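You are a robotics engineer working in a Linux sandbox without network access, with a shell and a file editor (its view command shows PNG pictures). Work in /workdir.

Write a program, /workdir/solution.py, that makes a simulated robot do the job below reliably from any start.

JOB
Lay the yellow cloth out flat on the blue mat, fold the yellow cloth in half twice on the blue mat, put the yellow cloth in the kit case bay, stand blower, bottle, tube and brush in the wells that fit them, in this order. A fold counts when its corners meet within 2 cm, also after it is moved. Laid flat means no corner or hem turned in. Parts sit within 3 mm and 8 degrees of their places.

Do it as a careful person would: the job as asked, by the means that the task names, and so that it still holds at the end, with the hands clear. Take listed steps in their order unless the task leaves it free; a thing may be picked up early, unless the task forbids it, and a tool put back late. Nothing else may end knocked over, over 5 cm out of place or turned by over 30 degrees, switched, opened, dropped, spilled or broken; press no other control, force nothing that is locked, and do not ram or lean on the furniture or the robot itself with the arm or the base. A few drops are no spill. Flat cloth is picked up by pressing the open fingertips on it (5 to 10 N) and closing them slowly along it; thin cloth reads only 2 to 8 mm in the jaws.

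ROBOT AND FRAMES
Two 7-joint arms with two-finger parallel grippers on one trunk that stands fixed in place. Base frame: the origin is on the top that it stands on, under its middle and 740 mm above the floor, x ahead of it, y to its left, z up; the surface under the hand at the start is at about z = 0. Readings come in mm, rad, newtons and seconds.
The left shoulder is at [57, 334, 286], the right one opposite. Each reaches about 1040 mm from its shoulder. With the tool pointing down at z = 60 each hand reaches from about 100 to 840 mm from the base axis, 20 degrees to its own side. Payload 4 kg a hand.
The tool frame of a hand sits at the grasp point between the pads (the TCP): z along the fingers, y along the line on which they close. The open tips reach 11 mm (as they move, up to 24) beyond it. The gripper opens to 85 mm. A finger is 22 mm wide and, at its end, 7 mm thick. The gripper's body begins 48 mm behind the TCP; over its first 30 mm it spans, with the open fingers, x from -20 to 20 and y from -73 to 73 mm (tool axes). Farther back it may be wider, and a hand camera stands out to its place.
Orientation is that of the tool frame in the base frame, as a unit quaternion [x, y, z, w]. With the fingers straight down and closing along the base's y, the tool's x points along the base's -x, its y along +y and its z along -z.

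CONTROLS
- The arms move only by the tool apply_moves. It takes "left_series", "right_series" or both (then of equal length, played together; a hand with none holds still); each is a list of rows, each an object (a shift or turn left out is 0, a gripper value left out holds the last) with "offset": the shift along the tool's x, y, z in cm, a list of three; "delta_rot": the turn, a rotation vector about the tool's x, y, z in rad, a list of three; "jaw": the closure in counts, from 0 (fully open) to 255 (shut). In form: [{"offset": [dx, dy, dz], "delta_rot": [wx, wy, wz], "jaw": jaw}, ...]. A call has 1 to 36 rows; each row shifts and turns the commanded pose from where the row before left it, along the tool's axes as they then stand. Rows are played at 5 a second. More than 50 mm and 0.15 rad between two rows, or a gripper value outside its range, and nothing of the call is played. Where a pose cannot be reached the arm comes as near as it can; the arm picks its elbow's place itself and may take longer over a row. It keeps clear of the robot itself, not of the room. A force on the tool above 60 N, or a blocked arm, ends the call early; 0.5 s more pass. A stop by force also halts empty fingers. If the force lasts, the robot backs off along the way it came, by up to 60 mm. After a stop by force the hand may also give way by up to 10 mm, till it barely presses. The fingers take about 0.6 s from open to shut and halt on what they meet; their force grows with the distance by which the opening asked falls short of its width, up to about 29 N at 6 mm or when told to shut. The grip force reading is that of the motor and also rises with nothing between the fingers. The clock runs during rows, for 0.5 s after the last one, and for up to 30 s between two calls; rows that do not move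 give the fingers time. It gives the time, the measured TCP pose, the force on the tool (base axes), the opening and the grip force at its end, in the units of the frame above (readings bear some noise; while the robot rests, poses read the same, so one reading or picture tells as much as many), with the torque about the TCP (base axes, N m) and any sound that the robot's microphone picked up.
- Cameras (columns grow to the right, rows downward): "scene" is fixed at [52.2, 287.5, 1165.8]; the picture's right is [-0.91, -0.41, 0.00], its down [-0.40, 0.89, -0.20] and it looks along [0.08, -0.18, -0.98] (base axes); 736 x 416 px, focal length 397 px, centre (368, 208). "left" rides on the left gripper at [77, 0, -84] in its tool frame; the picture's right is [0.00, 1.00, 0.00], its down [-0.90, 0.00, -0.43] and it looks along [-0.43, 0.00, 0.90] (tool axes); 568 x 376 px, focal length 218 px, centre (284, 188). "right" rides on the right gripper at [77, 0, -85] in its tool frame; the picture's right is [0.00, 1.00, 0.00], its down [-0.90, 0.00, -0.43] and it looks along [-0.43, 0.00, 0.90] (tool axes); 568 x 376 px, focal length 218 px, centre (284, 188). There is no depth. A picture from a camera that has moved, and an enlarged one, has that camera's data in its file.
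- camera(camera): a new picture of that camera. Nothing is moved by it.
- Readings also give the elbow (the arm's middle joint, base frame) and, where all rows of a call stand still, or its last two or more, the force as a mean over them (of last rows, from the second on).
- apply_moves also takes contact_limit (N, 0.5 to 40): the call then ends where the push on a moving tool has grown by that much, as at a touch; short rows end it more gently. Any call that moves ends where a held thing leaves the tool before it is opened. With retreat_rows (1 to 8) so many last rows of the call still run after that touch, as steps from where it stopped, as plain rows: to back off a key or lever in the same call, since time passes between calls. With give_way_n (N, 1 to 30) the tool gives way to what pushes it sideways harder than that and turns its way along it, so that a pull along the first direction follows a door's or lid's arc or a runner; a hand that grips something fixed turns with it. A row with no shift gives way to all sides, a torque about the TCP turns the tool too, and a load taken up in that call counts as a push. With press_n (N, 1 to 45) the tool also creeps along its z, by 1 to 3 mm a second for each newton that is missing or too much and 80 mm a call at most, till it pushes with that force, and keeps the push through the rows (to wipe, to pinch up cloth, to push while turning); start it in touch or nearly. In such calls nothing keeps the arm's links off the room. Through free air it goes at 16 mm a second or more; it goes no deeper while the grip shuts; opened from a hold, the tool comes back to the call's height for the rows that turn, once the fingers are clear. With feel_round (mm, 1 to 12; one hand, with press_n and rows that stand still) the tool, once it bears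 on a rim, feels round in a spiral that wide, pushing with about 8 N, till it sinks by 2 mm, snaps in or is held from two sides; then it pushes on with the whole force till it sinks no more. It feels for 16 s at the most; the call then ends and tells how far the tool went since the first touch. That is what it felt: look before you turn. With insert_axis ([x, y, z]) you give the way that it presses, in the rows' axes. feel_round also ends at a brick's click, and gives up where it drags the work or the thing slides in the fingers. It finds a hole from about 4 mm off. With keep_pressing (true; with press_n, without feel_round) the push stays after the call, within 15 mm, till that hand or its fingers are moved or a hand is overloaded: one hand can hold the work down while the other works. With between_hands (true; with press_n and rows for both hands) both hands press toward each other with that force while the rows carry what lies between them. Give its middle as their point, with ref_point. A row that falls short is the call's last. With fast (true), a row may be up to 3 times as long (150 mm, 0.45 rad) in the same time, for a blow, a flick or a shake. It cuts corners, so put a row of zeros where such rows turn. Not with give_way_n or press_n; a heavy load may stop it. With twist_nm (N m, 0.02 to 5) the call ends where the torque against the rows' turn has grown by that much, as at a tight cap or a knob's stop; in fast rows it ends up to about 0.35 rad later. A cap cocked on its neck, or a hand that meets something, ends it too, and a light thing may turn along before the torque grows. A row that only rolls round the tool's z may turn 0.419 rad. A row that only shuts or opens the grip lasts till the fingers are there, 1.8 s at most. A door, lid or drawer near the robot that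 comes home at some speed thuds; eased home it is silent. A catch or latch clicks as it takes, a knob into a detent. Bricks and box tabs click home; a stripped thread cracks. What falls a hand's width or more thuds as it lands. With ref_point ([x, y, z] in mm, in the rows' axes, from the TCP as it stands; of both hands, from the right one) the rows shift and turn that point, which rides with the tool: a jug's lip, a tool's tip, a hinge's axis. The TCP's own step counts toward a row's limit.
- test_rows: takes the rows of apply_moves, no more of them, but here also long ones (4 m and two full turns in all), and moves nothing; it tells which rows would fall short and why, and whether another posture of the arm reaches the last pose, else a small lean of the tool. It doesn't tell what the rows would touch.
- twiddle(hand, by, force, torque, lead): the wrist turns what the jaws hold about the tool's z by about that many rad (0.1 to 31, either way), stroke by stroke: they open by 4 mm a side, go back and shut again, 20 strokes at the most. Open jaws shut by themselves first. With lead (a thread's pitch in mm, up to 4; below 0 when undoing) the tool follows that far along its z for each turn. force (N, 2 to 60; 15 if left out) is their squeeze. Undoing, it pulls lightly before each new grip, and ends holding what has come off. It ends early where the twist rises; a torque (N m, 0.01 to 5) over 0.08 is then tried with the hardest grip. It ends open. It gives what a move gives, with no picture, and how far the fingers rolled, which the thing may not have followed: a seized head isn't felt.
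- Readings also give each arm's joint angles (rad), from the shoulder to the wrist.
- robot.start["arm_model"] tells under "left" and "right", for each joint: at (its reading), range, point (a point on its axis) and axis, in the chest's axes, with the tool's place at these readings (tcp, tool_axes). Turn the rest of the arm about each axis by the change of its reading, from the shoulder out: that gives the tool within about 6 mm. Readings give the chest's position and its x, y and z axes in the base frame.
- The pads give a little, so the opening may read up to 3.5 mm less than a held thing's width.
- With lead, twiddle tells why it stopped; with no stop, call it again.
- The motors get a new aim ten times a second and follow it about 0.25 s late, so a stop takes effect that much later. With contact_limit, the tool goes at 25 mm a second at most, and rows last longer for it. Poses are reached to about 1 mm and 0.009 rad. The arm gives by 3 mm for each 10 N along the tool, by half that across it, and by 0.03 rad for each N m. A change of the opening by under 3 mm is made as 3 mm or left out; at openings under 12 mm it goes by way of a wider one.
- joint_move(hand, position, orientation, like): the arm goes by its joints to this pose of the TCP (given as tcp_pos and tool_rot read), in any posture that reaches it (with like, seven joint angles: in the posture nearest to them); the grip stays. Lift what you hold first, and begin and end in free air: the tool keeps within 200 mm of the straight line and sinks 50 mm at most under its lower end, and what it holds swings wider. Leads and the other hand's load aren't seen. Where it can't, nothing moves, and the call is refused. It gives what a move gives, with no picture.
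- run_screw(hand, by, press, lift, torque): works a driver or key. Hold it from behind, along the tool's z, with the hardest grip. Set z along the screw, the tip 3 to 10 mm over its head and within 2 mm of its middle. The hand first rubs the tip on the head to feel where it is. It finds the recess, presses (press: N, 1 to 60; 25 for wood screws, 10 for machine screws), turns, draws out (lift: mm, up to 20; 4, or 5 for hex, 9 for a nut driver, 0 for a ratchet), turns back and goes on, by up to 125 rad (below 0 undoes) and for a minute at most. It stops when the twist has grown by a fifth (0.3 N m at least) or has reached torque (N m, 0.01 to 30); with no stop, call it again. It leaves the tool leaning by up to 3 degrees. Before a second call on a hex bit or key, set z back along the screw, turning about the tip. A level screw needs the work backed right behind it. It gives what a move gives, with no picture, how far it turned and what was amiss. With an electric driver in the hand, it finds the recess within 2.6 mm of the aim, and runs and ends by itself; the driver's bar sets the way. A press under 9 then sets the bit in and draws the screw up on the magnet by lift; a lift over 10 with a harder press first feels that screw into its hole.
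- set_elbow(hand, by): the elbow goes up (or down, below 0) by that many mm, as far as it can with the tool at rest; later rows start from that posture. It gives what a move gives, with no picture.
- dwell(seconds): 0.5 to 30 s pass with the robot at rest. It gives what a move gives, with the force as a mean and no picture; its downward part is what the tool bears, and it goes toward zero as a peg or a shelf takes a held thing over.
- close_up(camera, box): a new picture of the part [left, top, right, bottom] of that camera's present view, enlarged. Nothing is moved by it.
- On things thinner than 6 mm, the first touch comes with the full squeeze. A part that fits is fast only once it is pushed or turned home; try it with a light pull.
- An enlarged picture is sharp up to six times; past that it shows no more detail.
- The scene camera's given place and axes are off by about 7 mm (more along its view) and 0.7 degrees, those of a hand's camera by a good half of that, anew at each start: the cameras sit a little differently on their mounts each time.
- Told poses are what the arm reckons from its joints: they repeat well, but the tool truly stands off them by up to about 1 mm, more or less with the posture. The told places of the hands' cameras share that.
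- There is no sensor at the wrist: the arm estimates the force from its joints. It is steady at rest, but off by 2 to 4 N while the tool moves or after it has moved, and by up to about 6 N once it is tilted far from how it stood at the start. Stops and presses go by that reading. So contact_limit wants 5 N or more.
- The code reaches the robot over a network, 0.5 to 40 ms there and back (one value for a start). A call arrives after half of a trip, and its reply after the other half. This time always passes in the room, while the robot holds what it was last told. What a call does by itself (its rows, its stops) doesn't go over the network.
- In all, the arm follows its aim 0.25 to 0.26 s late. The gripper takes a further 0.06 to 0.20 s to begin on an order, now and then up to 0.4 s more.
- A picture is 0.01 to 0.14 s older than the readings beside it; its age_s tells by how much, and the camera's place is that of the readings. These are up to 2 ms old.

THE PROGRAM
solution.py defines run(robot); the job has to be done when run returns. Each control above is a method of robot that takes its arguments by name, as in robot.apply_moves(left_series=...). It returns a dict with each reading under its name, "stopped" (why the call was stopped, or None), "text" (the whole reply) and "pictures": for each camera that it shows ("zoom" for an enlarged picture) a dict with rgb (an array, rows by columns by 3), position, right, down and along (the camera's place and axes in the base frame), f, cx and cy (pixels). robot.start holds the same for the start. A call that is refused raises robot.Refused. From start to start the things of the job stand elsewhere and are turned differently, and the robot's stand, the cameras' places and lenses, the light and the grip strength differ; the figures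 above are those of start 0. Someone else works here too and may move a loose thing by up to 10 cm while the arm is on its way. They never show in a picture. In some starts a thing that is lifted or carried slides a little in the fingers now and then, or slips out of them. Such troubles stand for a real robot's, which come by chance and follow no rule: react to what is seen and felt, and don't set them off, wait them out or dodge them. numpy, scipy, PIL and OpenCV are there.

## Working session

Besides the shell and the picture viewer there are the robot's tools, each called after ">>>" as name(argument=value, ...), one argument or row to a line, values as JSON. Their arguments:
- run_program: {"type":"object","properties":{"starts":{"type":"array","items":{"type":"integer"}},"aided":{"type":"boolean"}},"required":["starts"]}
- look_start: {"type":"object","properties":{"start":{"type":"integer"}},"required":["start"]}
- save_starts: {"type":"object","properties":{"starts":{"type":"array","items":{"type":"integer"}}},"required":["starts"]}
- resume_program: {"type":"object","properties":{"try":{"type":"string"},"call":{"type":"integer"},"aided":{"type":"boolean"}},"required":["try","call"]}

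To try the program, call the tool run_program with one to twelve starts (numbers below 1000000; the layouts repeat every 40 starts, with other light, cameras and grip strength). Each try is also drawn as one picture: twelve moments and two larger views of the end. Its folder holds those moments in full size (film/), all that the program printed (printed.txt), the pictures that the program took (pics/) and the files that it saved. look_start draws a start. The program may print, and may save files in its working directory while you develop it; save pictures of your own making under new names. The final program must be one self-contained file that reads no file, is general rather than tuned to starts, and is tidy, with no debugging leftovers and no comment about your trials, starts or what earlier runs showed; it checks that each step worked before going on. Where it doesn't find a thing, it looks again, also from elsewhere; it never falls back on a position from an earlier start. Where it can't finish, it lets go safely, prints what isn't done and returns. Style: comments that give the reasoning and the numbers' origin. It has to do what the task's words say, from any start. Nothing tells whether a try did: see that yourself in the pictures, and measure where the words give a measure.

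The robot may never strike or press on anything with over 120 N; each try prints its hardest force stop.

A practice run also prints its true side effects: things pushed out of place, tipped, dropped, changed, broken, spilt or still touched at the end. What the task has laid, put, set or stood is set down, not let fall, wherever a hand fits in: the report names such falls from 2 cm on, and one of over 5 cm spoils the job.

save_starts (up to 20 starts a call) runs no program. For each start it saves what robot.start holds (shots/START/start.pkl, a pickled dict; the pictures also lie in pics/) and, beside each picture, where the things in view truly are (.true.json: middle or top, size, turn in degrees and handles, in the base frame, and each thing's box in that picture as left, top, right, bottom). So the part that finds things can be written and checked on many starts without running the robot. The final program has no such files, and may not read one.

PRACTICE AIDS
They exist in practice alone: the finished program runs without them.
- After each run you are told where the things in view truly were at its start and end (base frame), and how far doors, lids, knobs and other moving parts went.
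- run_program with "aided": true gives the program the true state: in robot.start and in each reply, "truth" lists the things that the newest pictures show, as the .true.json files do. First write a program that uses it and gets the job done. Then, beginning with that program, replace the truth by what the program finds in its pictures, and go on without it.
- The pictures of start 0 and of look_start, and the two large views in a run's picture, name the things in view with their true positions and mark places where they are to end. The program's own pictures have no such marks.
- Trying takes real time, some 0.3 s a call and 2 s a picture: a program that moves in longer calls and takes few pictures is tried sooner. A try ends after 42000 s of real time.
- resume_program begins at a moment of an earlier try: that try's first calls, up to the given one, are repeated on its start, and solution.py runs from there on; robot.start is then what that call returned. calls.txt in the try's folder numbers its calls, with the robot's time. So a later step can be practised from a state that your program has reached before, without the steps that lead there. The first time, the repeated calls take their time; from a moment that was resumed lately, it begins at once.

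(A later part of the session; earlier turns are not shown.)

```bash
cd /workdir; ls; ls dev runs | head -100; wc -l dev/*.py; cat mk
```

```text
__pycache__
dev
mk
mont.py
pics
runs
shots
solution.py
start0
summ.py
dev:
cloth.py
core.py
e1.py
e10.py
e2.py
e3.py
e4.py
e5.py
e6.py
e7.py
e8.py
e9.py
fake.py
hang.py
lib0.py
m009.pkl
mounts.pkl
off.py
outline.py
parts.py
probe.py
spy.py
state
survey.py
t1.py
t2.py
t3.py
t4.py
t5.py
t6.py
t7.py
t8.py
vision.py

runs:
003_start4
004_start20
005_start11
005_start19
005_start9
006_start14
006_start18
006_start19
006_start20
006_start6
006_start9
007_start6
008_start18
008_start21
008_start5
008_start9
009_start0
009_start11
009_start12
009_start15
009_start16
009_start17
009_start18
009_start2
009_start21
009_start5
009_start7
009_start8
010_start6
011_start14
011_start18
011_start19
011_start20
011_start22
011_start4
011_start6
011_start9
012_start14
012_start19
012_start9
013_start14
013_start18
013_start19
013_start20
013_start22
013_start4
013_start6
013_start9
014_start14
014_start19
014_start20
014_start22
014_start6
014_start9
015_start14
015_start18
015_start19
015_start20
015_start22
015_start4
015_start6
015_start9
   224 dev/cloth.py
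   300 dev/core.py
    20 dev/e1.py
    12 dev/e10.py
    27 dev/e2.py
    29 dev/e3.py
    40 dev/e4.py
    38 dev/e5.py
    11 dev/e6.py
    20 dev/e7.py
    25 dev/e8.py
    12 dev/e9.py
     8 dev/fake.py
    80 dev/hang.py
    87 dev/lib0.py
    32 dev/off.py
   170 dev/outline.py
   354 dev/parts.py
    17 dev/probe.py
    59 dev/spy.py
   120 dev/survey.py
    13 dev/t1.py
    19 dev/t2.py
     9 dev/t3.py
    22 dev/t4.py
    27 dev/t5.py
    17 dev/t6.py
     8 dev/t7.py
    15 dev/t8.py
   430 dev/vision.py
  2245 total
#!/bin/bash
cd /workdir/dev; for f in "$@"; do cat $f.py; echo; echo; done > ../solution.py; python3 -m py_compile ../solution.py
```

```bash
cd /workdir; cat dev/core.py
```

```text
from dataclasses import dataclass, replace
from functools import cached_property
import itertools
import re

import cv2
import numpy as np
from scipy import ndimage
from scipy.optimize import least_squares
from scipy.spatial.distance import cdist
from scipy.spatial.transform import Rotation

# Lengths are in mm and angles in degrees, in the base frame, unless a name says otherwise.

HANDS = ("left", "right")
SIDE = {"left": 1, "right": -1}
OTHER = {"left": "right", "right": "left"}
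UP = np.array([0.0, 0.0, 1.0])
TOOL_DOWN = np.diag([-1.0, 1.0, -1.0])
JAW_MAX, HALF_FINGER = 85.0, 11.0
ROW_S, ROW_RAD, CALL_ROWS = 0.2, 0.14, 36  # apply_moves' row time and limits, the turn with a margin
FULL_SPEED = 240.0                         # mm/s: 48 of the 50 mm allowed in a row

# From arm_model: the wrist lies 310 behind the TCP; with these links and the elbow's
# stop at 145 degrees it can be 243 to 735 from the shoulder. A margin is kept at both ends.
SHOULDER = {hand: np.array([60.0, 330.0 * SIDE[hand], 286.0]) for hand in HANDS}
UPPER_ARM, FOREARM, WRIST_BACK = 421.0, 314.0, 310.0
WRIST_NEAR, WRIST_FAR = 256.0, 712.0
WRIST_BEND = 108.0  # the sixth joint stops at 117
YAW_MARGIN = 25.0   # the last joint stops 5 short of a half turn; the elbow's swing takes up the rest


class Trouble(Exception):
    """A step did not work; the message says what was seen or felt."""


def unit(vector):
    return np.asarray(vector, float) / max(np.linalg.norm(vector), 1e-9)


def heading(angle):
    return np.array([np.cos(np.radians(angle)), np.sin(np.radians(angle))])


def bearing(vector):
    return float(np.degrees(np.arctan2(vector[1], vector[0])))


def wrap(angle):
    return (angle + 180.0) % 360.0 - 180.0


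def left_of(vector):
    return np.array([-vector[1], vector[0]])


def at_height(xy, z):
    xy = np.asarray(xy, float)[..., :2]
    return np.concatenate([xy, np.full(xy.shape[:-1] + (1,), float(z))], axis=-1)


def tip_reach(opening):
    """How far the tips stand beyond the TCP: an arc through the stated 11 (open) and 24 (shut)."""
    return 24.4 - 57.0 + np.sqrt(57.0 ** 2 - (opening / 2 - 5.0) ** 2)


# ---------------------------------------------------------------- moving the arms


@dataclass(frozen=True, eq=False)
class Pose:
    """A hand's pose. At yaw 0 it closes along y, with its camera toward the robot; yaw is not
    wrapped, so that a turn never crosses the wrist's stop. lean points where the wrist leans to."""
    pos: np.ndarray
    yaw: float
    lean: np.ndarray = (0.0, 0.0)

    def __post_init__(self):
        object.__setattr__(self, "pos", np.array(self.pos, float))
        object.__setattr__(self, "lean", np.array(self.lean, float))

    @cached_property
    def axes(self):
        lean = Rotation.from_rotvec([-self.lean[1], self.lean[0], 0.0], degrees=True)
        return (lean * Rotation.from_euler("z", self.yaw, degrees=True)).as_matrix() @ TOOL_DOWN

    @property
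    def wrist(self):
        return self.pos - WRIST_BACK * self.axes[:, 2]

    def moved(self, shift):
        return replace(self, pos=self.pos + shift)

    def raised(self, by):
        return self.moved([0.0, 0.0, by])

    def toward(self, other, share):
        return Pose(self.pos + share * (other.pos - self.pos), self.yaw + share * (other.yaw - self.yaw),
                    self.lean + share * (other.lean - self.lean))


def tilted(pos, yaw, tilt):
    """A pose tilted about the closing line, with the camera on the upper side."""
    return Pose(pos, yaw, tilt * heading(yaw))


def middle_yaw(hand, pose):
    """The yaw at which the last joint is at zero: the camera then faces away from the shoulder."""
    return bearing(pose.wrist - SHOULDER[hand]) + 180.0 * SIDE[hand]


def unwound(hand, pose):
    """The same pose, its yaw counted within the wrist's range."""
    middle = middle_yaw(hand, pose)
    return replace(pose, yaw=middle + wrap(pose.yaw - middle))


def in_reach(hand, pose):
    """Whether the arm takes this pose with its elbow up and all joints well within their ranges."""
    reach = pose.wrist - SHOULDER[hand]
    span = np.linalg.norm(reach)
    if not WRIST_NEAR < span < WRIST_FAR or abs(pose.yaw - middle_yaw(hand, pose)) > 180.0 - YAW_MARGIN:
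        return False
    along, up = reach / span, unit(UP - reach * reach[2] / span ** 2)
    share = (span ** 2 + FOREARM ** 2 - UPPER_ARM ** 2) / (2 * span * FOREARM)
    forearm = share * along - np.sqrt(1 - share ** 2) * up
    return forearm @ pose.axes[:, 2] > np.cos(np.radians(WRIST_BEND))


def row_between(old, new):
    return {"offset": (old.axes.T @ (new.pos - old.pos) / 10).tolist(),
            "delta_rot": Rotation.from_matrix(old.axes.T @ new.axes).as_rotvec().tolist()}


def hand_balls(pose, opening):
    """The hand and wrist as balls (middles, radii), measured in the other hand's pictures."""
    finger = [(x, side * (opening / 2 + 3.5), tip_reach(opening) - back, 5.5)
              for x in (-6, 6) for back in (5.5, 15, 25, 35) for side in (-1, 1)]
    links = [(0, side * y, z, radius) for side in (-1, 1)
             for y, z, radius in ((opening / 2 + 14, -20, 17), (opening / 4 + 30, -45, 21), (46, -68, 23))]
    body = [(0, 0, -70, 32), (0, 0, -110, 42), (82, 0, -98, 22), (50, 0, -100, 24), (-34, 0, -98, 27),
            (52, 25, -148, 33), (52, -25, -148, 33)] + [(0, 0, z, 52) for z in range(-160, -320, -50)]
    balls = np.array(finger + links + body, float)
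    return pose.pos + balls[:, :3] @ pose.axes.T, balls[:, 3]


def gap_between(first, second):
    """The least gap between two sets of balls."""
    return float(np.min(cdist(first[0], second[0]) - first[1][:, None] - second[1]))


def hands_gap(poses, opening):
    """The gap between the hands. The robot itself holds their points 178 behind the TCP about 140 apart."""
    wrists = [poses[hand].pos - 178 * poses[hand].axes[:, 2] for hand in HANDS]
    return min(np.linalg.norm(wrists[0] - wrists[1]) - 140,
               gap_between(*(hand_balls(poses[hand], opening) for hand in HANDS)))


def along_way(first, last, pitch=40.0):
    """Both hands' poses along a straight stretch, about pitch mm (or half as many degrees) apart."""
    length = max(max(np.linalg.norm(last[hand].pos - first[hand].pos), 2 * abs(last[hand].yaw - first[hand].yaw))
                 for hand in last)
    return [{**first, **{hand: first[hand].toward(last[hand], share) for hand in last}}
            for share in np.linspace(0, 1, int(length / pitch) + 2)[1:]]


@dataclass
class Step:
    """One straight stretch for one or both hands; the jaws go evenly to their new opening."""
    poses: dict = None
    jaws: dict = None
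    speed: float = FULL_SPEED
    rows: int = 1


class Arms:
    """Turns absolute poses into apply_moves' relative rows and keeps the newest readings."""

    def __init__(self, robot):
        self.robot = robot
        self.readings = dict(robot.start)
        self.aim, self.jaw = {}, {}
        for hand in HANDS:
            self.aim[hand] = self.first_pose(hand)
            self.jaw[hand] = self.width(hand)

    def first_pose(self, hand):
        pose = self.measured(hand, 0.0)
        last_joint = np.degrees(self.readings[hand + "_joint angles"][6])
        return self.measured(hand, middle_yaw(hand, pose) - SIDE[hand] * last_joint)

    def measured(self, hand, near_yaw):
        axes = Rotation.from_quat(self.readings[hand + "_tool_rot"]).as_matrix()
        back = -axes[:, 2]
        lean = unit(back[:2]) * np.degrees(np.arctan2(np.linalg.norm(back[:2]), back[2]))
        upright = Rotation.from_rotvec([lean[1], -lean[0], 0.0], degrees=True).as_matrix() @ axes
        yaw = near_yaw + wrap(bearing(-upright[:, 0]) - near_yaw)
        return Pose(self.readings[hand + "_tcp_pos"], yaw, lean)

    def pose(self, hand):
        return self.measured(hand, self.aim[hand].yaw)

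    def width(self, hand):
        return self.readings[hand + "_width"]

    def force(self, hand):
        return np.array(self.readings[hand + "_ft_force"], float)

    def elbow_swing(self, hand):
        """By how much the elbow has swung off its highest place, round the line from shoulder to wrist."""
        along = unit(self.pose(hand).wrist - SHOULDER[hand])
        elbow, top = (unit(np.cross(along, way)) for way in (self.readings[hand + "_elbow"] - SHOULDER[hand], UP))
        return np.degrees(np.arccos(np.clip(elbow @ top, -1, 1)))

    def raise_elbows(self, swing):
        """Turns of a hand swing its elbow aside, toward the mast, the other arm or the next table."""
        for hand in HANDS:
            if self.elbow_swing(hand) > swing:
                log('elbow', hand, round(self.elbow_swing(hand)))
                self.readings.update(self.robot.set_elbow(hand=hand, by=400))
                self.aim[hand] = self.pose(hand)
                log('elbow now', round(self.elbow_swing(hand)))

    def rows_for(self, steps, hands):
        """The rows of these steps, each with its step's number and the aims and openings that it leads to."""
        aim, jaw, rows = dict(self.aim), dict(self.jaw), []
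        for number, step in enumerate(steps):
            first, first_jaw = dict(aim), dict(jaw)
            goal, count = {**aim, **(step.poses or {})}, step.rows
            for hand in hands:
                shift = np.linalg.norm(goal[hand].pos - aim[hand].pos)
                marks = [aim[hand].toward(goal[hand], share).axes for share in np.linspace(0, 1, 5)]
                turn = 4 * max(Rotation.from_matrix(a.T @ b).magnitude() for a, b in zip(marks, marks[1:]))
                count = max(count, int(np.ceil(shift / (step.speed * ROW_S))), int(np.ceil(turn / ROW_RAD)))
            for share in np.arange(1, count + 1) / count:
                row = {}
                for hand in hands:
                    new = first[hand].toward(goal[hand], share)
                    row[hand], aim[hand] = row_between(aim[hand], new), new
                    if hand in (step.jaws or {}):
                        jaw[hand] = first_jaw[hand] + share * (step.jaws[hand] - first_jaw[hand])
                        row[hand]["jaw"] = int(np.clip(round(255 * (1 - jaw[hand] / JAW_MAX)), 0, 255))
                rows.append((row, number, dict(aim), dict(jaw)))
        return rows

    def move(self, *steps, again=True, **options):
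        """Plays the steps. Returns why they ended early, or None. An arm that falls short gets
        one more go with its elbow up."""
        hands = [hand for hand in HANDS if any(hand in {**(s.poses or {}), **(s.jaws or {})} for s in steps)]
        rows = self.rows_for(steps, hands)
        for first in range(0, len(rows), CALL_ROWS):
            part = rows[first:first + CALL_ROWS]
            series = {hand + "_series": [row[hand] for row, *_ in part] for hand in hands}
            reply = self.robot.apply_moves(**series, **options)
            self.readings.update(reply)
            short = next((line for line in reply["text"].splitlines() if "out of reach" in line), None)
            cause = reply["stopped"] or short
            last = re.search(r"row (\d+)", reply["text"]) if cause else None
            _, number, self.aim, self.jaw = part[min(int(last.group(1)), len(part)) - 1 if last else -1]
            for hand in hands:
                # Rows add to the robot's own aim, which is known only from the readings after a
                # stop. Pressed on something the tool stands off its aim, so no reading is taken then.
                seen = self.pose(hand)
                astray = np.linalg.norm(seen.pos - self.aim[hand].pos) > 1.5 and seen.pos[2] > 75
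                if cause or astray or "press_n" in options:
                    self.aim[hand] = seen
            if short and again and not reply["stopped"]:
                self.raise_elbows(8)
                return self.move(Step({hand: self.aim[hand] for hand in hands}), *steps[number:], again=False, **options)
            if cause:
                return cause
        return None

    def go(self, *steps, **options):
        """Plays steps that have to run to their end."""
        cause = self.move(*steps, **options)
        if cause:
            raise Trouble(f"a move ended early: {cause}")

    def settle(self, *steps):
        """Plays steps that end in free air and rests there, so that pictures and readings agree."""
        self.go(*steps, Step(rows=2))
        for hand in steps[-1].poses:
            self.aim[hand] = replace(self.aim[hand], pos=self.pose(hand).pos)

    def can_follow(self, way):
        """Asks the robot whether the hands can go through these poses from where they are."""
        aim, series = dict(self.aim), {hand: [] for hand in HANDS if any(hand in poses for poses in way)}
        for poses in way:
            first, goal = dict(aim), {**aim, **poses}
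            count = int(max(abs(goal[hand].yaw - aim[hand].yaw) for hand in series) // 60) + 1
            for share, hand in itertools.product(np.arange(1, count + 1) / count, series):
                new = first[hand].toward(goal[hand], share)
                series[hand].append(row_between(aim[hand], new))
                aim[hand] = new
        try:
            text = self.robot.test_rows(**{hand + "_series": rows for hand, rows in series.items()})["text"]
        except self.robot.Refused:
            return False
        return "every row is in reach" in text and "fall short" not in text
```

```bash
cd /workdir; cat dev/vision.py
```

```text
# ---------------------------------------------------------------- cameras


class View:
    """A picture with its camera. mount corrects the told place (mm) and axes (rad), in the camera's axes."""

    def __init__(self, camera, picture, mount):
        self.camera, self.picture = camera, picture
        told = np.column_stack([picture["right"], picture["down"], picture["along"]])
        self.axes = told @ Rotation.from_rotvec(mount[3:]).as_matrix()
        self.position = picture["position"] + told @ mount[:3]
        self.f, self.centre = picture["f"], np.array([picture["cx"], picture["cy"]])
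        self.size = np.array(picture["rgb"].shape[1::-1])

    def project(self, points):
        local = (np.asarray(points, float) - self.position) @ self.axes
        return self.centre + self.f * local[..., :2] / np.maximum(local[..., 2:], 1.0)

    def on_plane(self, pixels, z):
        flat = (np.asarray(pixels, float) - self.centre) / self.f
        rays = at_height(flat, 1.0) @ self.axes.T
        return (self.position + rays * (z - self.position[2]) / rays[..., 2:])[..., :2]

    def shows(self, points):
        pixels = self.project(points)
        return np.all((pixels > 1) & (pixels < self.size - 1), axis=-1)

    def clear_of_hand(self, points, gap=0.28):
        """Whether the fingers leave these points in sight. As slopes off the camera's axis, their
        tips begin 0.11 to 0.16 below it, and fully open they stand 0.28 to either side."""
        slopes = (self.project(points) - self.centre) / self.f
        return (slopes[..., 1] < 0.09) | (np.abs(slopes[..., 0]) < gap) & (slopes[..., 1] < 0.65)

    def sample(self, layer, points):
        """A layer's values at a 2-D array of points in the room; 0 outside the picture."""
        pixels = (self.project(points) - 0.5).astype(np.float32)
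        return cv2.remap(layer.astype(np.float32), pixels[..., 0], pixels[..., 1], cv2.INTER_LINEAR)

    @cached_property
    def rgb(self):
        return cv2.GaussianBlur(self.picture["rgb"].astype(np.float32), (0, 0), 0.6)

    @cached_property
    def whiteness(self):
        """The weakest channel: high on white and pale grey alone, low on all colours and on black."""
        return self.rgb.min(axis=2)

    @cached_property
    def colours(self):
        """Masks by hue, which holds under any light. The mat's own brightness parts pale from dark."""
        hue, saturation, value = cv2.split(cv2.cvtColor(self.rgb / 255, cv2.COLOR_RGB2HSV))
        lit = value > 0.07
        blue = (hue > 190) & (hue < 250) & (saturation > 0.27) & lit
        level = np.median(value[blue]) if blue.sum() > 200 else 0.55
        blue &= value > 0.3 * level
        return {"blue": blue,
                "cap": blue & (hue > np.median(hue[blue]) + 6) if blue.any() else blue,
                "yellow": (hue > 35) & (hue < 80) & (saturation > 0.33) & lit,
                "deep yellow": (hue > 35) & (hue < 70) & (saturation > 0.53) & lit,  # leaves out cardboard
                "red": ((hue > 335) | (hue < 11)) & (saturation > 0.45) & lit,
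                "orange": (hue > 5) & (hue < 34) & (saturation > 0.5) & lit,
                "green": (hue > 110) & (hue < 185) & (saturation > 0.4) & lit,
                "pale": (saturation < 0.27) & (value > 0.45 * level),
                "dark": ~blue & (value < 0.7 * level) & ((saturation < 0.45) | (value < 0.15))}


class Eyes:
    """Takes pictures, and keeps each camera's correction."""

    def __init__(self, robot, arms):
        self.robot, self.arms = robot, arms
        self.mounts = {hand: np.zeros(6) for hand in HANDS}
        self.first = robot.start["pictures"]
        self.first_pose = {hand: arms.pose(hand) for hand in HANDS}

    def view(self, camera, picture):
        return View(camera, picture, self.mounts[camera])

    def expected(self, camera):
        """The camera's present geometry, without a new picture: a hand's camera rides with the tool."""
        picture = dict(self.first[camera])
        then, now = self.first_pose[camera], self.arms.pose(camera)
        turn = now.axes @ then.axes.T
        picture.update({axis: turn @ picture[axis] for axis in ("right", "down", "along")},
                       position=now.pos + turn @ (picture["position"] - then.pos))
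        return self.view(camera, picture)

    def look(self, camera, points=None):
        """A new picture; with points, enlarged to what it takes to show them."""
        if points is not None:
            whole = self.expected(camera)
            pixels = whole.project(np.reshape(points, (-1, 3)))
            low, high = (np.clip(bound, 0, whole.size) for bound in (pixels.min(axis=0), pixels.max(axis=0)))
            share = max(np.max((high - low) / whole.size), 1 / 6)  # no more detail past six times
            if share < 0.9:
                half = share * whole.size / 2
                middle = np.clip((low + high) / 2, half, whole.size - half)
                box = [int(round(edge)) for edge in (*(middle - half), *(middle + half))]
                return self.view(camera, self.robot.close_up(camera=camera, box=box)["pictures"]["zoom"])
        return self.view(camera, self.robot.camera(camera=camera)["pictures"][camera])


def grid(low, high, pitch):
    """Points over a rectangle of the table, as rows along x by columns along y."""
    return np.stack(np.meshgrid(*(np.arange(a, b, pitch) for a, b in zip(low, high)), indexing="ij"), axis=-1)


def box_round(centre, half, low, high):
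    """The eight corners of an upright box."""
    return np.array([at_height(centre[:2] + np.array(signs) * half, z)
                     for signs in itertools.product((-1, 1), repeat=2) for z in (low, high)])


# ---------------------------------------------------------------- the kit case and the mat

# Measured in rectified close-ups, from the case's middle, with x pointing from the wells to the bay.
CASE_HALF = np.array([148.0, 115.0])
CASE_TOP, CASE_FLOOR = 28.0, 4.0
STRIP_MIDDLE, STRIP_HALF = np.array([-112.0, 0.0]), np.array([32.0, 111.0])
BAY_MIDDLE, BAY_HALF = np.array([32.0, 0.0]), np.array([110.0, 109.0])
RIM_Z = 26.7  # the foot of a well's chamfer, which is the edge that shows
WELLS = {"blower": (-80.0, 20.2), "bottle": (-14.5, 15.7), "tube": (39.0, 11.7), "brush": (85.0, 8.7)}  # y, radius


@dataclass(frozen=True, eq=False)
class Case:
    centre: np.ndarray
    turn: float

    @property
    def axes(self):
        return np.array([heading(self.turn), heading(self.turn + 90)])

    def place(self, local):
        return self.centre + np.asarray(local) @ self.axes

    def local(self, xy):
        return (np.asarray(xy)[..., :2] - self.centre) @ self.axes.T

    def well(self, name):
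        return self.place([STRIP_MIDDLE[0], WELLS[name][0]])

    def outline(self):
        return self.place(CASE_HALF * [[1, 1], [-1, 1], [-1, -1], [1, -1]])

    def strip_box(self, margin=25.0):
        return at_height(self.place(STRIP_MIDDLE + (STRIP_HALF + margin) * [[1, 1], [-1, 1], [-1, -1], [1, -1]]),
                         CASE_TOP)


def match_case(view, turns=range(-60, 61, 4)):
    """The case, to a few mm, by matching its pale strip with the four dark wells; and the match (0 to 1)."""
    pitch, reach = 3.0, 135.0
    points = grid((-60, -400), (660, 720), pitch)
    plan = view.sample(view.whiteness, at_height(points, CASE_TOP))
    best = (None, 0.0)
    for turn in turns:
        local = Case(np.zeros(2), turn).local(grid((-reach, -reach), (reach + 1, reach + 1), pitch))
        pale = np.all(np.abs(local) < STRIP_HALF, axis=-1)
        for y, radius in WELLS.values():
            pale &= np.linalg.norm(local - [0, y], axis=-1) > radius
        used = np.all(np.abs(local) < STRIP_HALF + [25, 5], axis=-1).astype(np.float32)
        pattern = used * (pale - pale.sum() / used.sum()).astype(np.float32)
        total, squares, product = (cv2.matchTemplate(image, kernel, cv2.TM_CCORR)
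                                   for image, kernel in ((plan, used), (plan ** 2, used), (plan, pattern)))
        spread = np.maximum(squares - total ** 2 / used.sum(), 100.0 * used.sum())  # a floor of 10 grey levels
        scores = product / np.sqrt(spread * np.sum(pattern ** 2))
        peak = np.unravel_index(np.argmax(scores), scores.shape)
        if scores[peak] > best[1]:
            best = (Case(points[peak] + reach - STRIP_MIDDLE[0] * heading(turn), turn), float(scores[peak]))
    return best


def measure_well(view, guess, radius):
    """The middle of an empty well near guess, from its rim; None if most of the rim doesn't show."""
    rays = heading(np.arange(0, 360, 7.5)).T
    centre = np.array(guess, float)
    for play in (8.0, 3.5):
        radii = np.arange(radius + play, radius - play, -0.1)
        points = at_height(centre + rays[:, None] * radii[:, None], RIM_Z)
        profiles = ndimage.gaussian_filter1d(view.sample(view.whiteness, points), 3, axis=1)
        level = np.percentile(profiles[:, 0], 75)
        rim = []
        for ray, profile, seen in zip(rays, profiles, view.shows(points).all(axis=1)):
            # Coming from the pale top, the rim is the steepest place of the first clear fall.
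            fallen = np.flatnonzero(profile < 0.75 * profile[0])
            if seen and profile[0] > 0.7 * level and len(fallen):
                near = slice(max(fallen[0] - 10, 0), fallen[0] + 10)
                rim.append(centre + ray * radii[near][np.argmin(np.gradient(profile)[near])])
        if len(rim) < len(rays) / 2:
            return None
        fit = least_squares(lambda c: np.linalg.norm(rim - c[:2], axis=1) - c[2], [*centre, radius],
                            loss="cauchy", f_scale=0.3)
        centre = fit.x[:2]
    round_enough = np.sum(np.abs(fit.fun) < 0.7) > 0.6 * len(rays) and abs(fit.x[2] - radius) < 1.2 + 0.04 * radius
    return centre if round_enough else None


def measure_wells(view, case, names=WELLS):
    found = {name: measure_well(view, case.well(name), WELLS[name][1]) for name in names}
    return {name: centre for name, centre in found.items() if centre is not None}


def fit_case(case, wells):
    """The case moved onto the measured wells; one well alone leaves its turn as it was."""
    def misfit(x):
        trial = Case(x[:2], x[2])
        return np.concatenate([trial.well(name) - centre for name, centre in wells.items()]
                              + [[0.05 * (x[2] - case.turn)]])
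    x = least_squares(misfit, [*case.centre, case.turn]).x
    return Case(x[:2], x[2])


def mat_border(view, axis):
    """Points where the blue ends at the mat's white border: its far edge (axis 0) or right edge (axis 1)."""
    out, across = (np.arange(300.0, 800.0, 0.5), np.arange(-300.0, 200.0, 20.0)) if axis == 0 else \
                  (np.arange(-150.0, -650.0, -0.5), np.arange(150.0, 470.0, 15.0))
    points = np.stack(np.meshgrid(out, across), axis=-1)[..., ::1 - 2 * axis]
    blue, white = (view.sample(layer, at_height(points, 0)) for layer in (view.colours["blue"], view.whiteness))
    seen, border = view.shows(at_height(points, 0)), []
    for line in range(len(across)):
        # The mat's edge has 15 mm of blue before it and something brighter right behind it.
        solid = np.flatnonzero(ndimage.minimum_filter1d(blue[line], 30, origin=14) > 0.5)
        if len(solid) and solid[-1] + 14 < len(out) and seen[line, solid[-1] + 14]:
            near = slice(solid[-1] - 8, solid[-1] + 14)
            low, high = white[line, near].min(), white[line, near].max()
            if high > 1.4 * low:
                border.append(points[line, near][np.argmax(white[line, near] > (low + high) / 2)])
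    return np.reshape(border, (-1, 2))


def calibrate(eyes, views, case):
    """Corrects the cameras so that all views agree on the wells and on the mat's two free edges.
    Returns the case and the mat's far x and right y."""
    # The stated errors of place (mm) and axes (rad) hold back what the views don't settle.
    doubt = np.array([4.0] * 3 + [0.007] * 3)
    borders = [[mat_border(view, axis) for axis in (0, 1)] for view in views]
    edges = []
    for axis in (0, 1):
        # Things that stand before an edge give stray points; the edge is where most points agree.
        places = np.concatenate([pair[axis][:, axis] for pair in borders])
        backing = np.sum(np.abs(places[:, None] - places) < 6, axis=1)
        if backing.max(initial=0) < 8:
            raise Trouble("the edges of the blue mat weren't found")
        edges.append(places[np.argmax(backing)])
    sightings = []
    for view, pair in zip(views, borders):
        rough, match = match_case(view, [case.turn + more for more in (-2, 0, 2)])
        wells = measure_wells(view, rough) if match > 0.5 else {}
        pair = [pair[axis][np.abs(pair[axis][:, axis] - edges[axis]) < 14] for axis in (0, 1)]
        sightings.append((view, list(wells), view.project(at_height(np.reshape(list(wells.values()), (-1, 2)), RIM_Z)),
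                          [view.project(at_height(border, 0)) for border in pair]))
    for hand in HANDS:
        if not any(view.camera == hand and len(names) >= 3 for view, names, _, _ in sightings):
            raise Trouble(f"the {hand} camera didn't find the wells")

    def misfit(x):
        mounts, trial = dict(zip(HANDS, x[:12].reshape(2, 6) * doubt)), Case(x[12:14], x[14])
        normals, errors = Case(np.zeros(2), x[17]).axes, [x[:12]]
        for old, names, wells, borders in sightings:
            view = View(old.camera, old.picture, mounts[old.camera])
            # Weighted so that a well counts as 0.7 mm off (the arm's own error), a whole edge as 1 mm.
            truly = np.reshape([trial.well(name) for name in names], (-1, 2))
            errors.append((view.on_plane(wells, RIM_Z) - truly).ravel() / 0.7)
            errors += [(view.on_plane(borders[axis], 0) @ normals[axis] - x[15 + axis]) / 3.0 for axis in (0, 1)]
        return np.concatenate(errors)

    start = np.concatenate([np.zeros(12), case.centre, [case.turn], edges, [0.0]])
    x = least_squares(misfit, least_squares(misfit, start).x, loss="cauchy", f_scale=1.5).x
    eyes.mounts = dict(zip(HANDS, x[:12].reshape(2, 6) * doubt))
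    return Case(x[12:14], x[14]), x[15], x[16]


# ---------------------------------------------------------------- blower, bottle, tube and brush

# Each is a stack of cones, measured in side views: (lower z, radius, upper z, radius, colour).
SHAPES = {
    "blower": [(0, 19, 24, 19, "red"), (24, 19, 33, 23, "red"), (33, 23, 46, 25, "red"), (46, 25, 58, 22.5, "red"),
               (58, 22.5, 68, 17, "red"), (68, 17, 75, 7, "red"), (75, 6, 84, 4.5, "dark"), (84, 3, 116, 1.8, "dark")],
    "bottle": [(0, 15, 57, 15, "pale"), (57, 15, 60, 12.5, "pale"), (60, 9, 80, 9, "cap")],
    "tube": [(0, 11, 66, 11, "green"), (66, 12, 80, 12, "pale")],
    "brush": [(0, 8, 46, 8, "orange"), (46, 6.5, 54, 6.5, "pale"), (54, 5.5, 66, 6.5, "dark"), (66, 6.5, 74, 4, "dark")],
}
RING = heading(np.arange(0, 360, 15)).T


@dataclass(frozen=True, eq=False)
class Thing:
    name: str
    foot: np.ndarray
    axis: np.ndarray

    @property
    def height(self):
        return SHAPES[self.name][-1][2]

    @property
    def radius(self):
        return max(cone[1] for cone in SHAPES[self.name])

    @property
    def upright(self):
        return self.axis[2] > np.cos(np.radians(20))

    def point(self, height):
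        return self.foot + height * self.axis

    @cached_property
    def rims(self):
        """Points round the lower and upper end of each of its cones."""
        across = unit(np.cross(self.axis, [0.6, 0.48, 0.64]))  # any direction off its axis will do
        ring = RING @ [across, np.cross(self.axis, across)]
        return np.array([np.vstack([self.point(z0) + r0 * ring, self.point(z1) + r1 * ring])
                         for z0, r0, z1, r1, _ in SHAPES[self.name]])

    @cached_property
    def balls(self):
        """Balls that fill it, and points on its rims."""
        heights = np.arange(4.0, self.height, 8.0)
        profile = np.reshape([cone[:4] for cone in SHAPES[self.name]], (-1, 2)).T
        radii = np.minimum(np.interp(heights, *profile), np.minimum(heights, self.height - heights))
        rims = self.rims[:, ::3].reshape(-1, 3)
        return np.vstack([self.foot + heights[:, None] * self.axis, rims]), np.append(radii, np.zeros(len(rims)))

    def box(self, margin):
        middle = self.point(self.height / 2)
        half = self.radius + margin + np.abs(self.axis[:2]) * self.height / 2
        return box_round(middle, half, self.foot[2] - 10, self.point(self.height)[2] + 10)


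def standing(name, xy, z=0.0):
    return Thing(name, at_height(xy, z), UP)


def lying(name, middle, pointing):
    """A thing on its side. The blower's bulb lifts its axis: 6 mm over the 46 from its foot."""
    slope = 6 / 46 if name == "blower" else 0.0
    axis = unit(at_height(heading(pointing), slope))
    return Thing(name, at_height(middle - 40 * axis[:2], SHAPES[name][0][1]), axis)


def agreement(view, thing):
    """How well the thing, drawn into the view, covers its colours and no more: up to 1."""
    cones, outlines = SHAPES[thing.name], view.project(thing.rims) - 0.5
    eye = (view.position - thing.foot) @ thing.axis
    far_first = sorted(range(len(cones)), key=lambda i: -abs((cones[i][0] + cones[i][2]) / 2 - eye))
    rim = int(np.clip(3.0 * view.f / np.linalg.norm(thing.point(40) - view.position), 2, 12))  # 3 mm
    low = np.maximum(outlines.min(axis=(0, 1)).astype(int) - rim, 0)
    high = np.minimum(outlines.max(axis=(0, 1)).astype(int) + rim + 2, view.size)
    if np.any(high - low < 2 * rim + 2):
        return 0.0
    drawn = np.zeros((high - low)[::-1], np.uint8)
    colours = list(dict.fromkeys(cone[4] for cone in cones))
    for i in far_first:
        hull = cv2.convexHull(np.round((outlines[i] - low) * 16).astype(np.int32))
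        cv2.fillConvexPoly(drawn, hull, 1 + colours.index(cones[i][4]), shift=4)
    window = np.s_[low[1]:high[1], low[0]:high[0]]
    score = 0.0
    for label, colour in enumerate(colours, 1):
        mask, part = view.colours[colour][window], drawn == label
        around = (cv2.dilate(part.astype(np.uint8), np.ones((2 * rim + 1,) * 2, np.uint8)) > 0) & (drawn == 0)
        spill = mask[around].mean() if around.any() and colour != "dark" else 0.0  # fingers and shadows are dark too
        if colour == "green" and np.sum(mask & part) > 0.15 * part.sum():  # the tube wears a white label
            mask = mask | view.colours["pale"][window]
        score += np.sum(mask & part) - spill * part.sum()
    area = cv2.contourArea(cv2.convexHull(outlines.reshape(-1, 2).astype(np.float32)))
    return score / max(np.count_nonzero(drawn), 0.7 * area, 1.0)


def refine(views, make, start, steps, rounds=5, result=None):
    """Climbs from start, with steps that halve each round, to the x whose thing make(x) the views
    agree with best. Returns that thing, or result(x), and the agreement."""
    def score(x):
        thing = make(x)
        return sum(agreement(view, thing) for view in views) / len(views)
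    x, best = np.array(start, float), score(np.array(start, float))
    for halving in range(rounds):
        moves = np.vstack([np.diag(steps), -np.diag(steps)]) / 2 ** halving
        for _ in range(8):
            scores = [score(x + move) for move in moves]
            if max(scores) <= best:
                break
            x, best = x + moves[np.argmax(scores)], max(scores)
    return (result or make)(x), best


def candidates(view, name, low, high):
    """Places inside the rectangle at which the view has a patch of the thing's telling colours."""
    marks = {"blower": [("red", 42)], "bottle": [("pale", 35), ("cap", 72)],
             "tube": [("green", 30), ("pale", 76)], "brush": [("orange", 28)]}[name]
    places = []
    for colour, z in marks:
        inside = np.zeros(view.size[::-1], np.uint8)
        rectangle = grid(low, np.add(high, 1), 20.0).reshape(-1, 2)
        seen = rectangle[view.shows(at_height(rectangle, z))]
        if len(seen) < 3:
            continue
        cv2.fillConvexPoly(inside, cv2.convexHull(view.project(at_height(seen, z)).astype(np.int32)), 1)
        _, _, stats, middles = cv2.connectedComponentsWithStats(view.colours[colour] * inside)
        spots = view.on_plane(middles[1:] + 0.5, z)
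        depth = (at_height(spots, z) - view.position) @ view.axes[:, 2]
        areas = stats[1:, cv2.CC_STAT_AREA] * (depth / view.f) ** 2  # mm2
        places += [spots[i] for i in np.argsort(-areas) if 40 < areas[i] < 9000][:4]
    return places


def find_thing(views, name, low, high):
    """The thing, standing or fallen, inside the rectangle, and how well the two best views agree with it."""
    def rated(thing):
        scores = sorted(agreement(view, thing) for view in views if view.shows(thing.point(40)))
        return (float(np.mean(scores[-2:])) if scores else 0.0), thing

    def best_of(trials, make, steps):
        results = []
        for x in sorted(trials, key=lambda x: -rated(make(x))[0])[:3]:
            showing = [view for view in views if view.shows(make(x).point(40))]
            if showing:
                results.append(rated(refine(showing, make, x, steps, rounds=4)[0]))
        return max(results, key=lambda result: result[0], default=(0.0, None))

    places = [place for view in views for place in candidates(view, name, low, high)]
    score, thing = best_of(places, lambda x: standing(name, x), [6.0, 6.0])
    if score < 0.7:
        trials = [(*place, pointing) for place in places for pointing in range(0, 360, 45)]
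        fallen = best_of(trials, lambda x: lying(name, x[:2], x[2]), [10.0, 10.0, 20.0])
        if fallen[0] > score + 0.05:
            score, thing = fallen
    return thing, score
```

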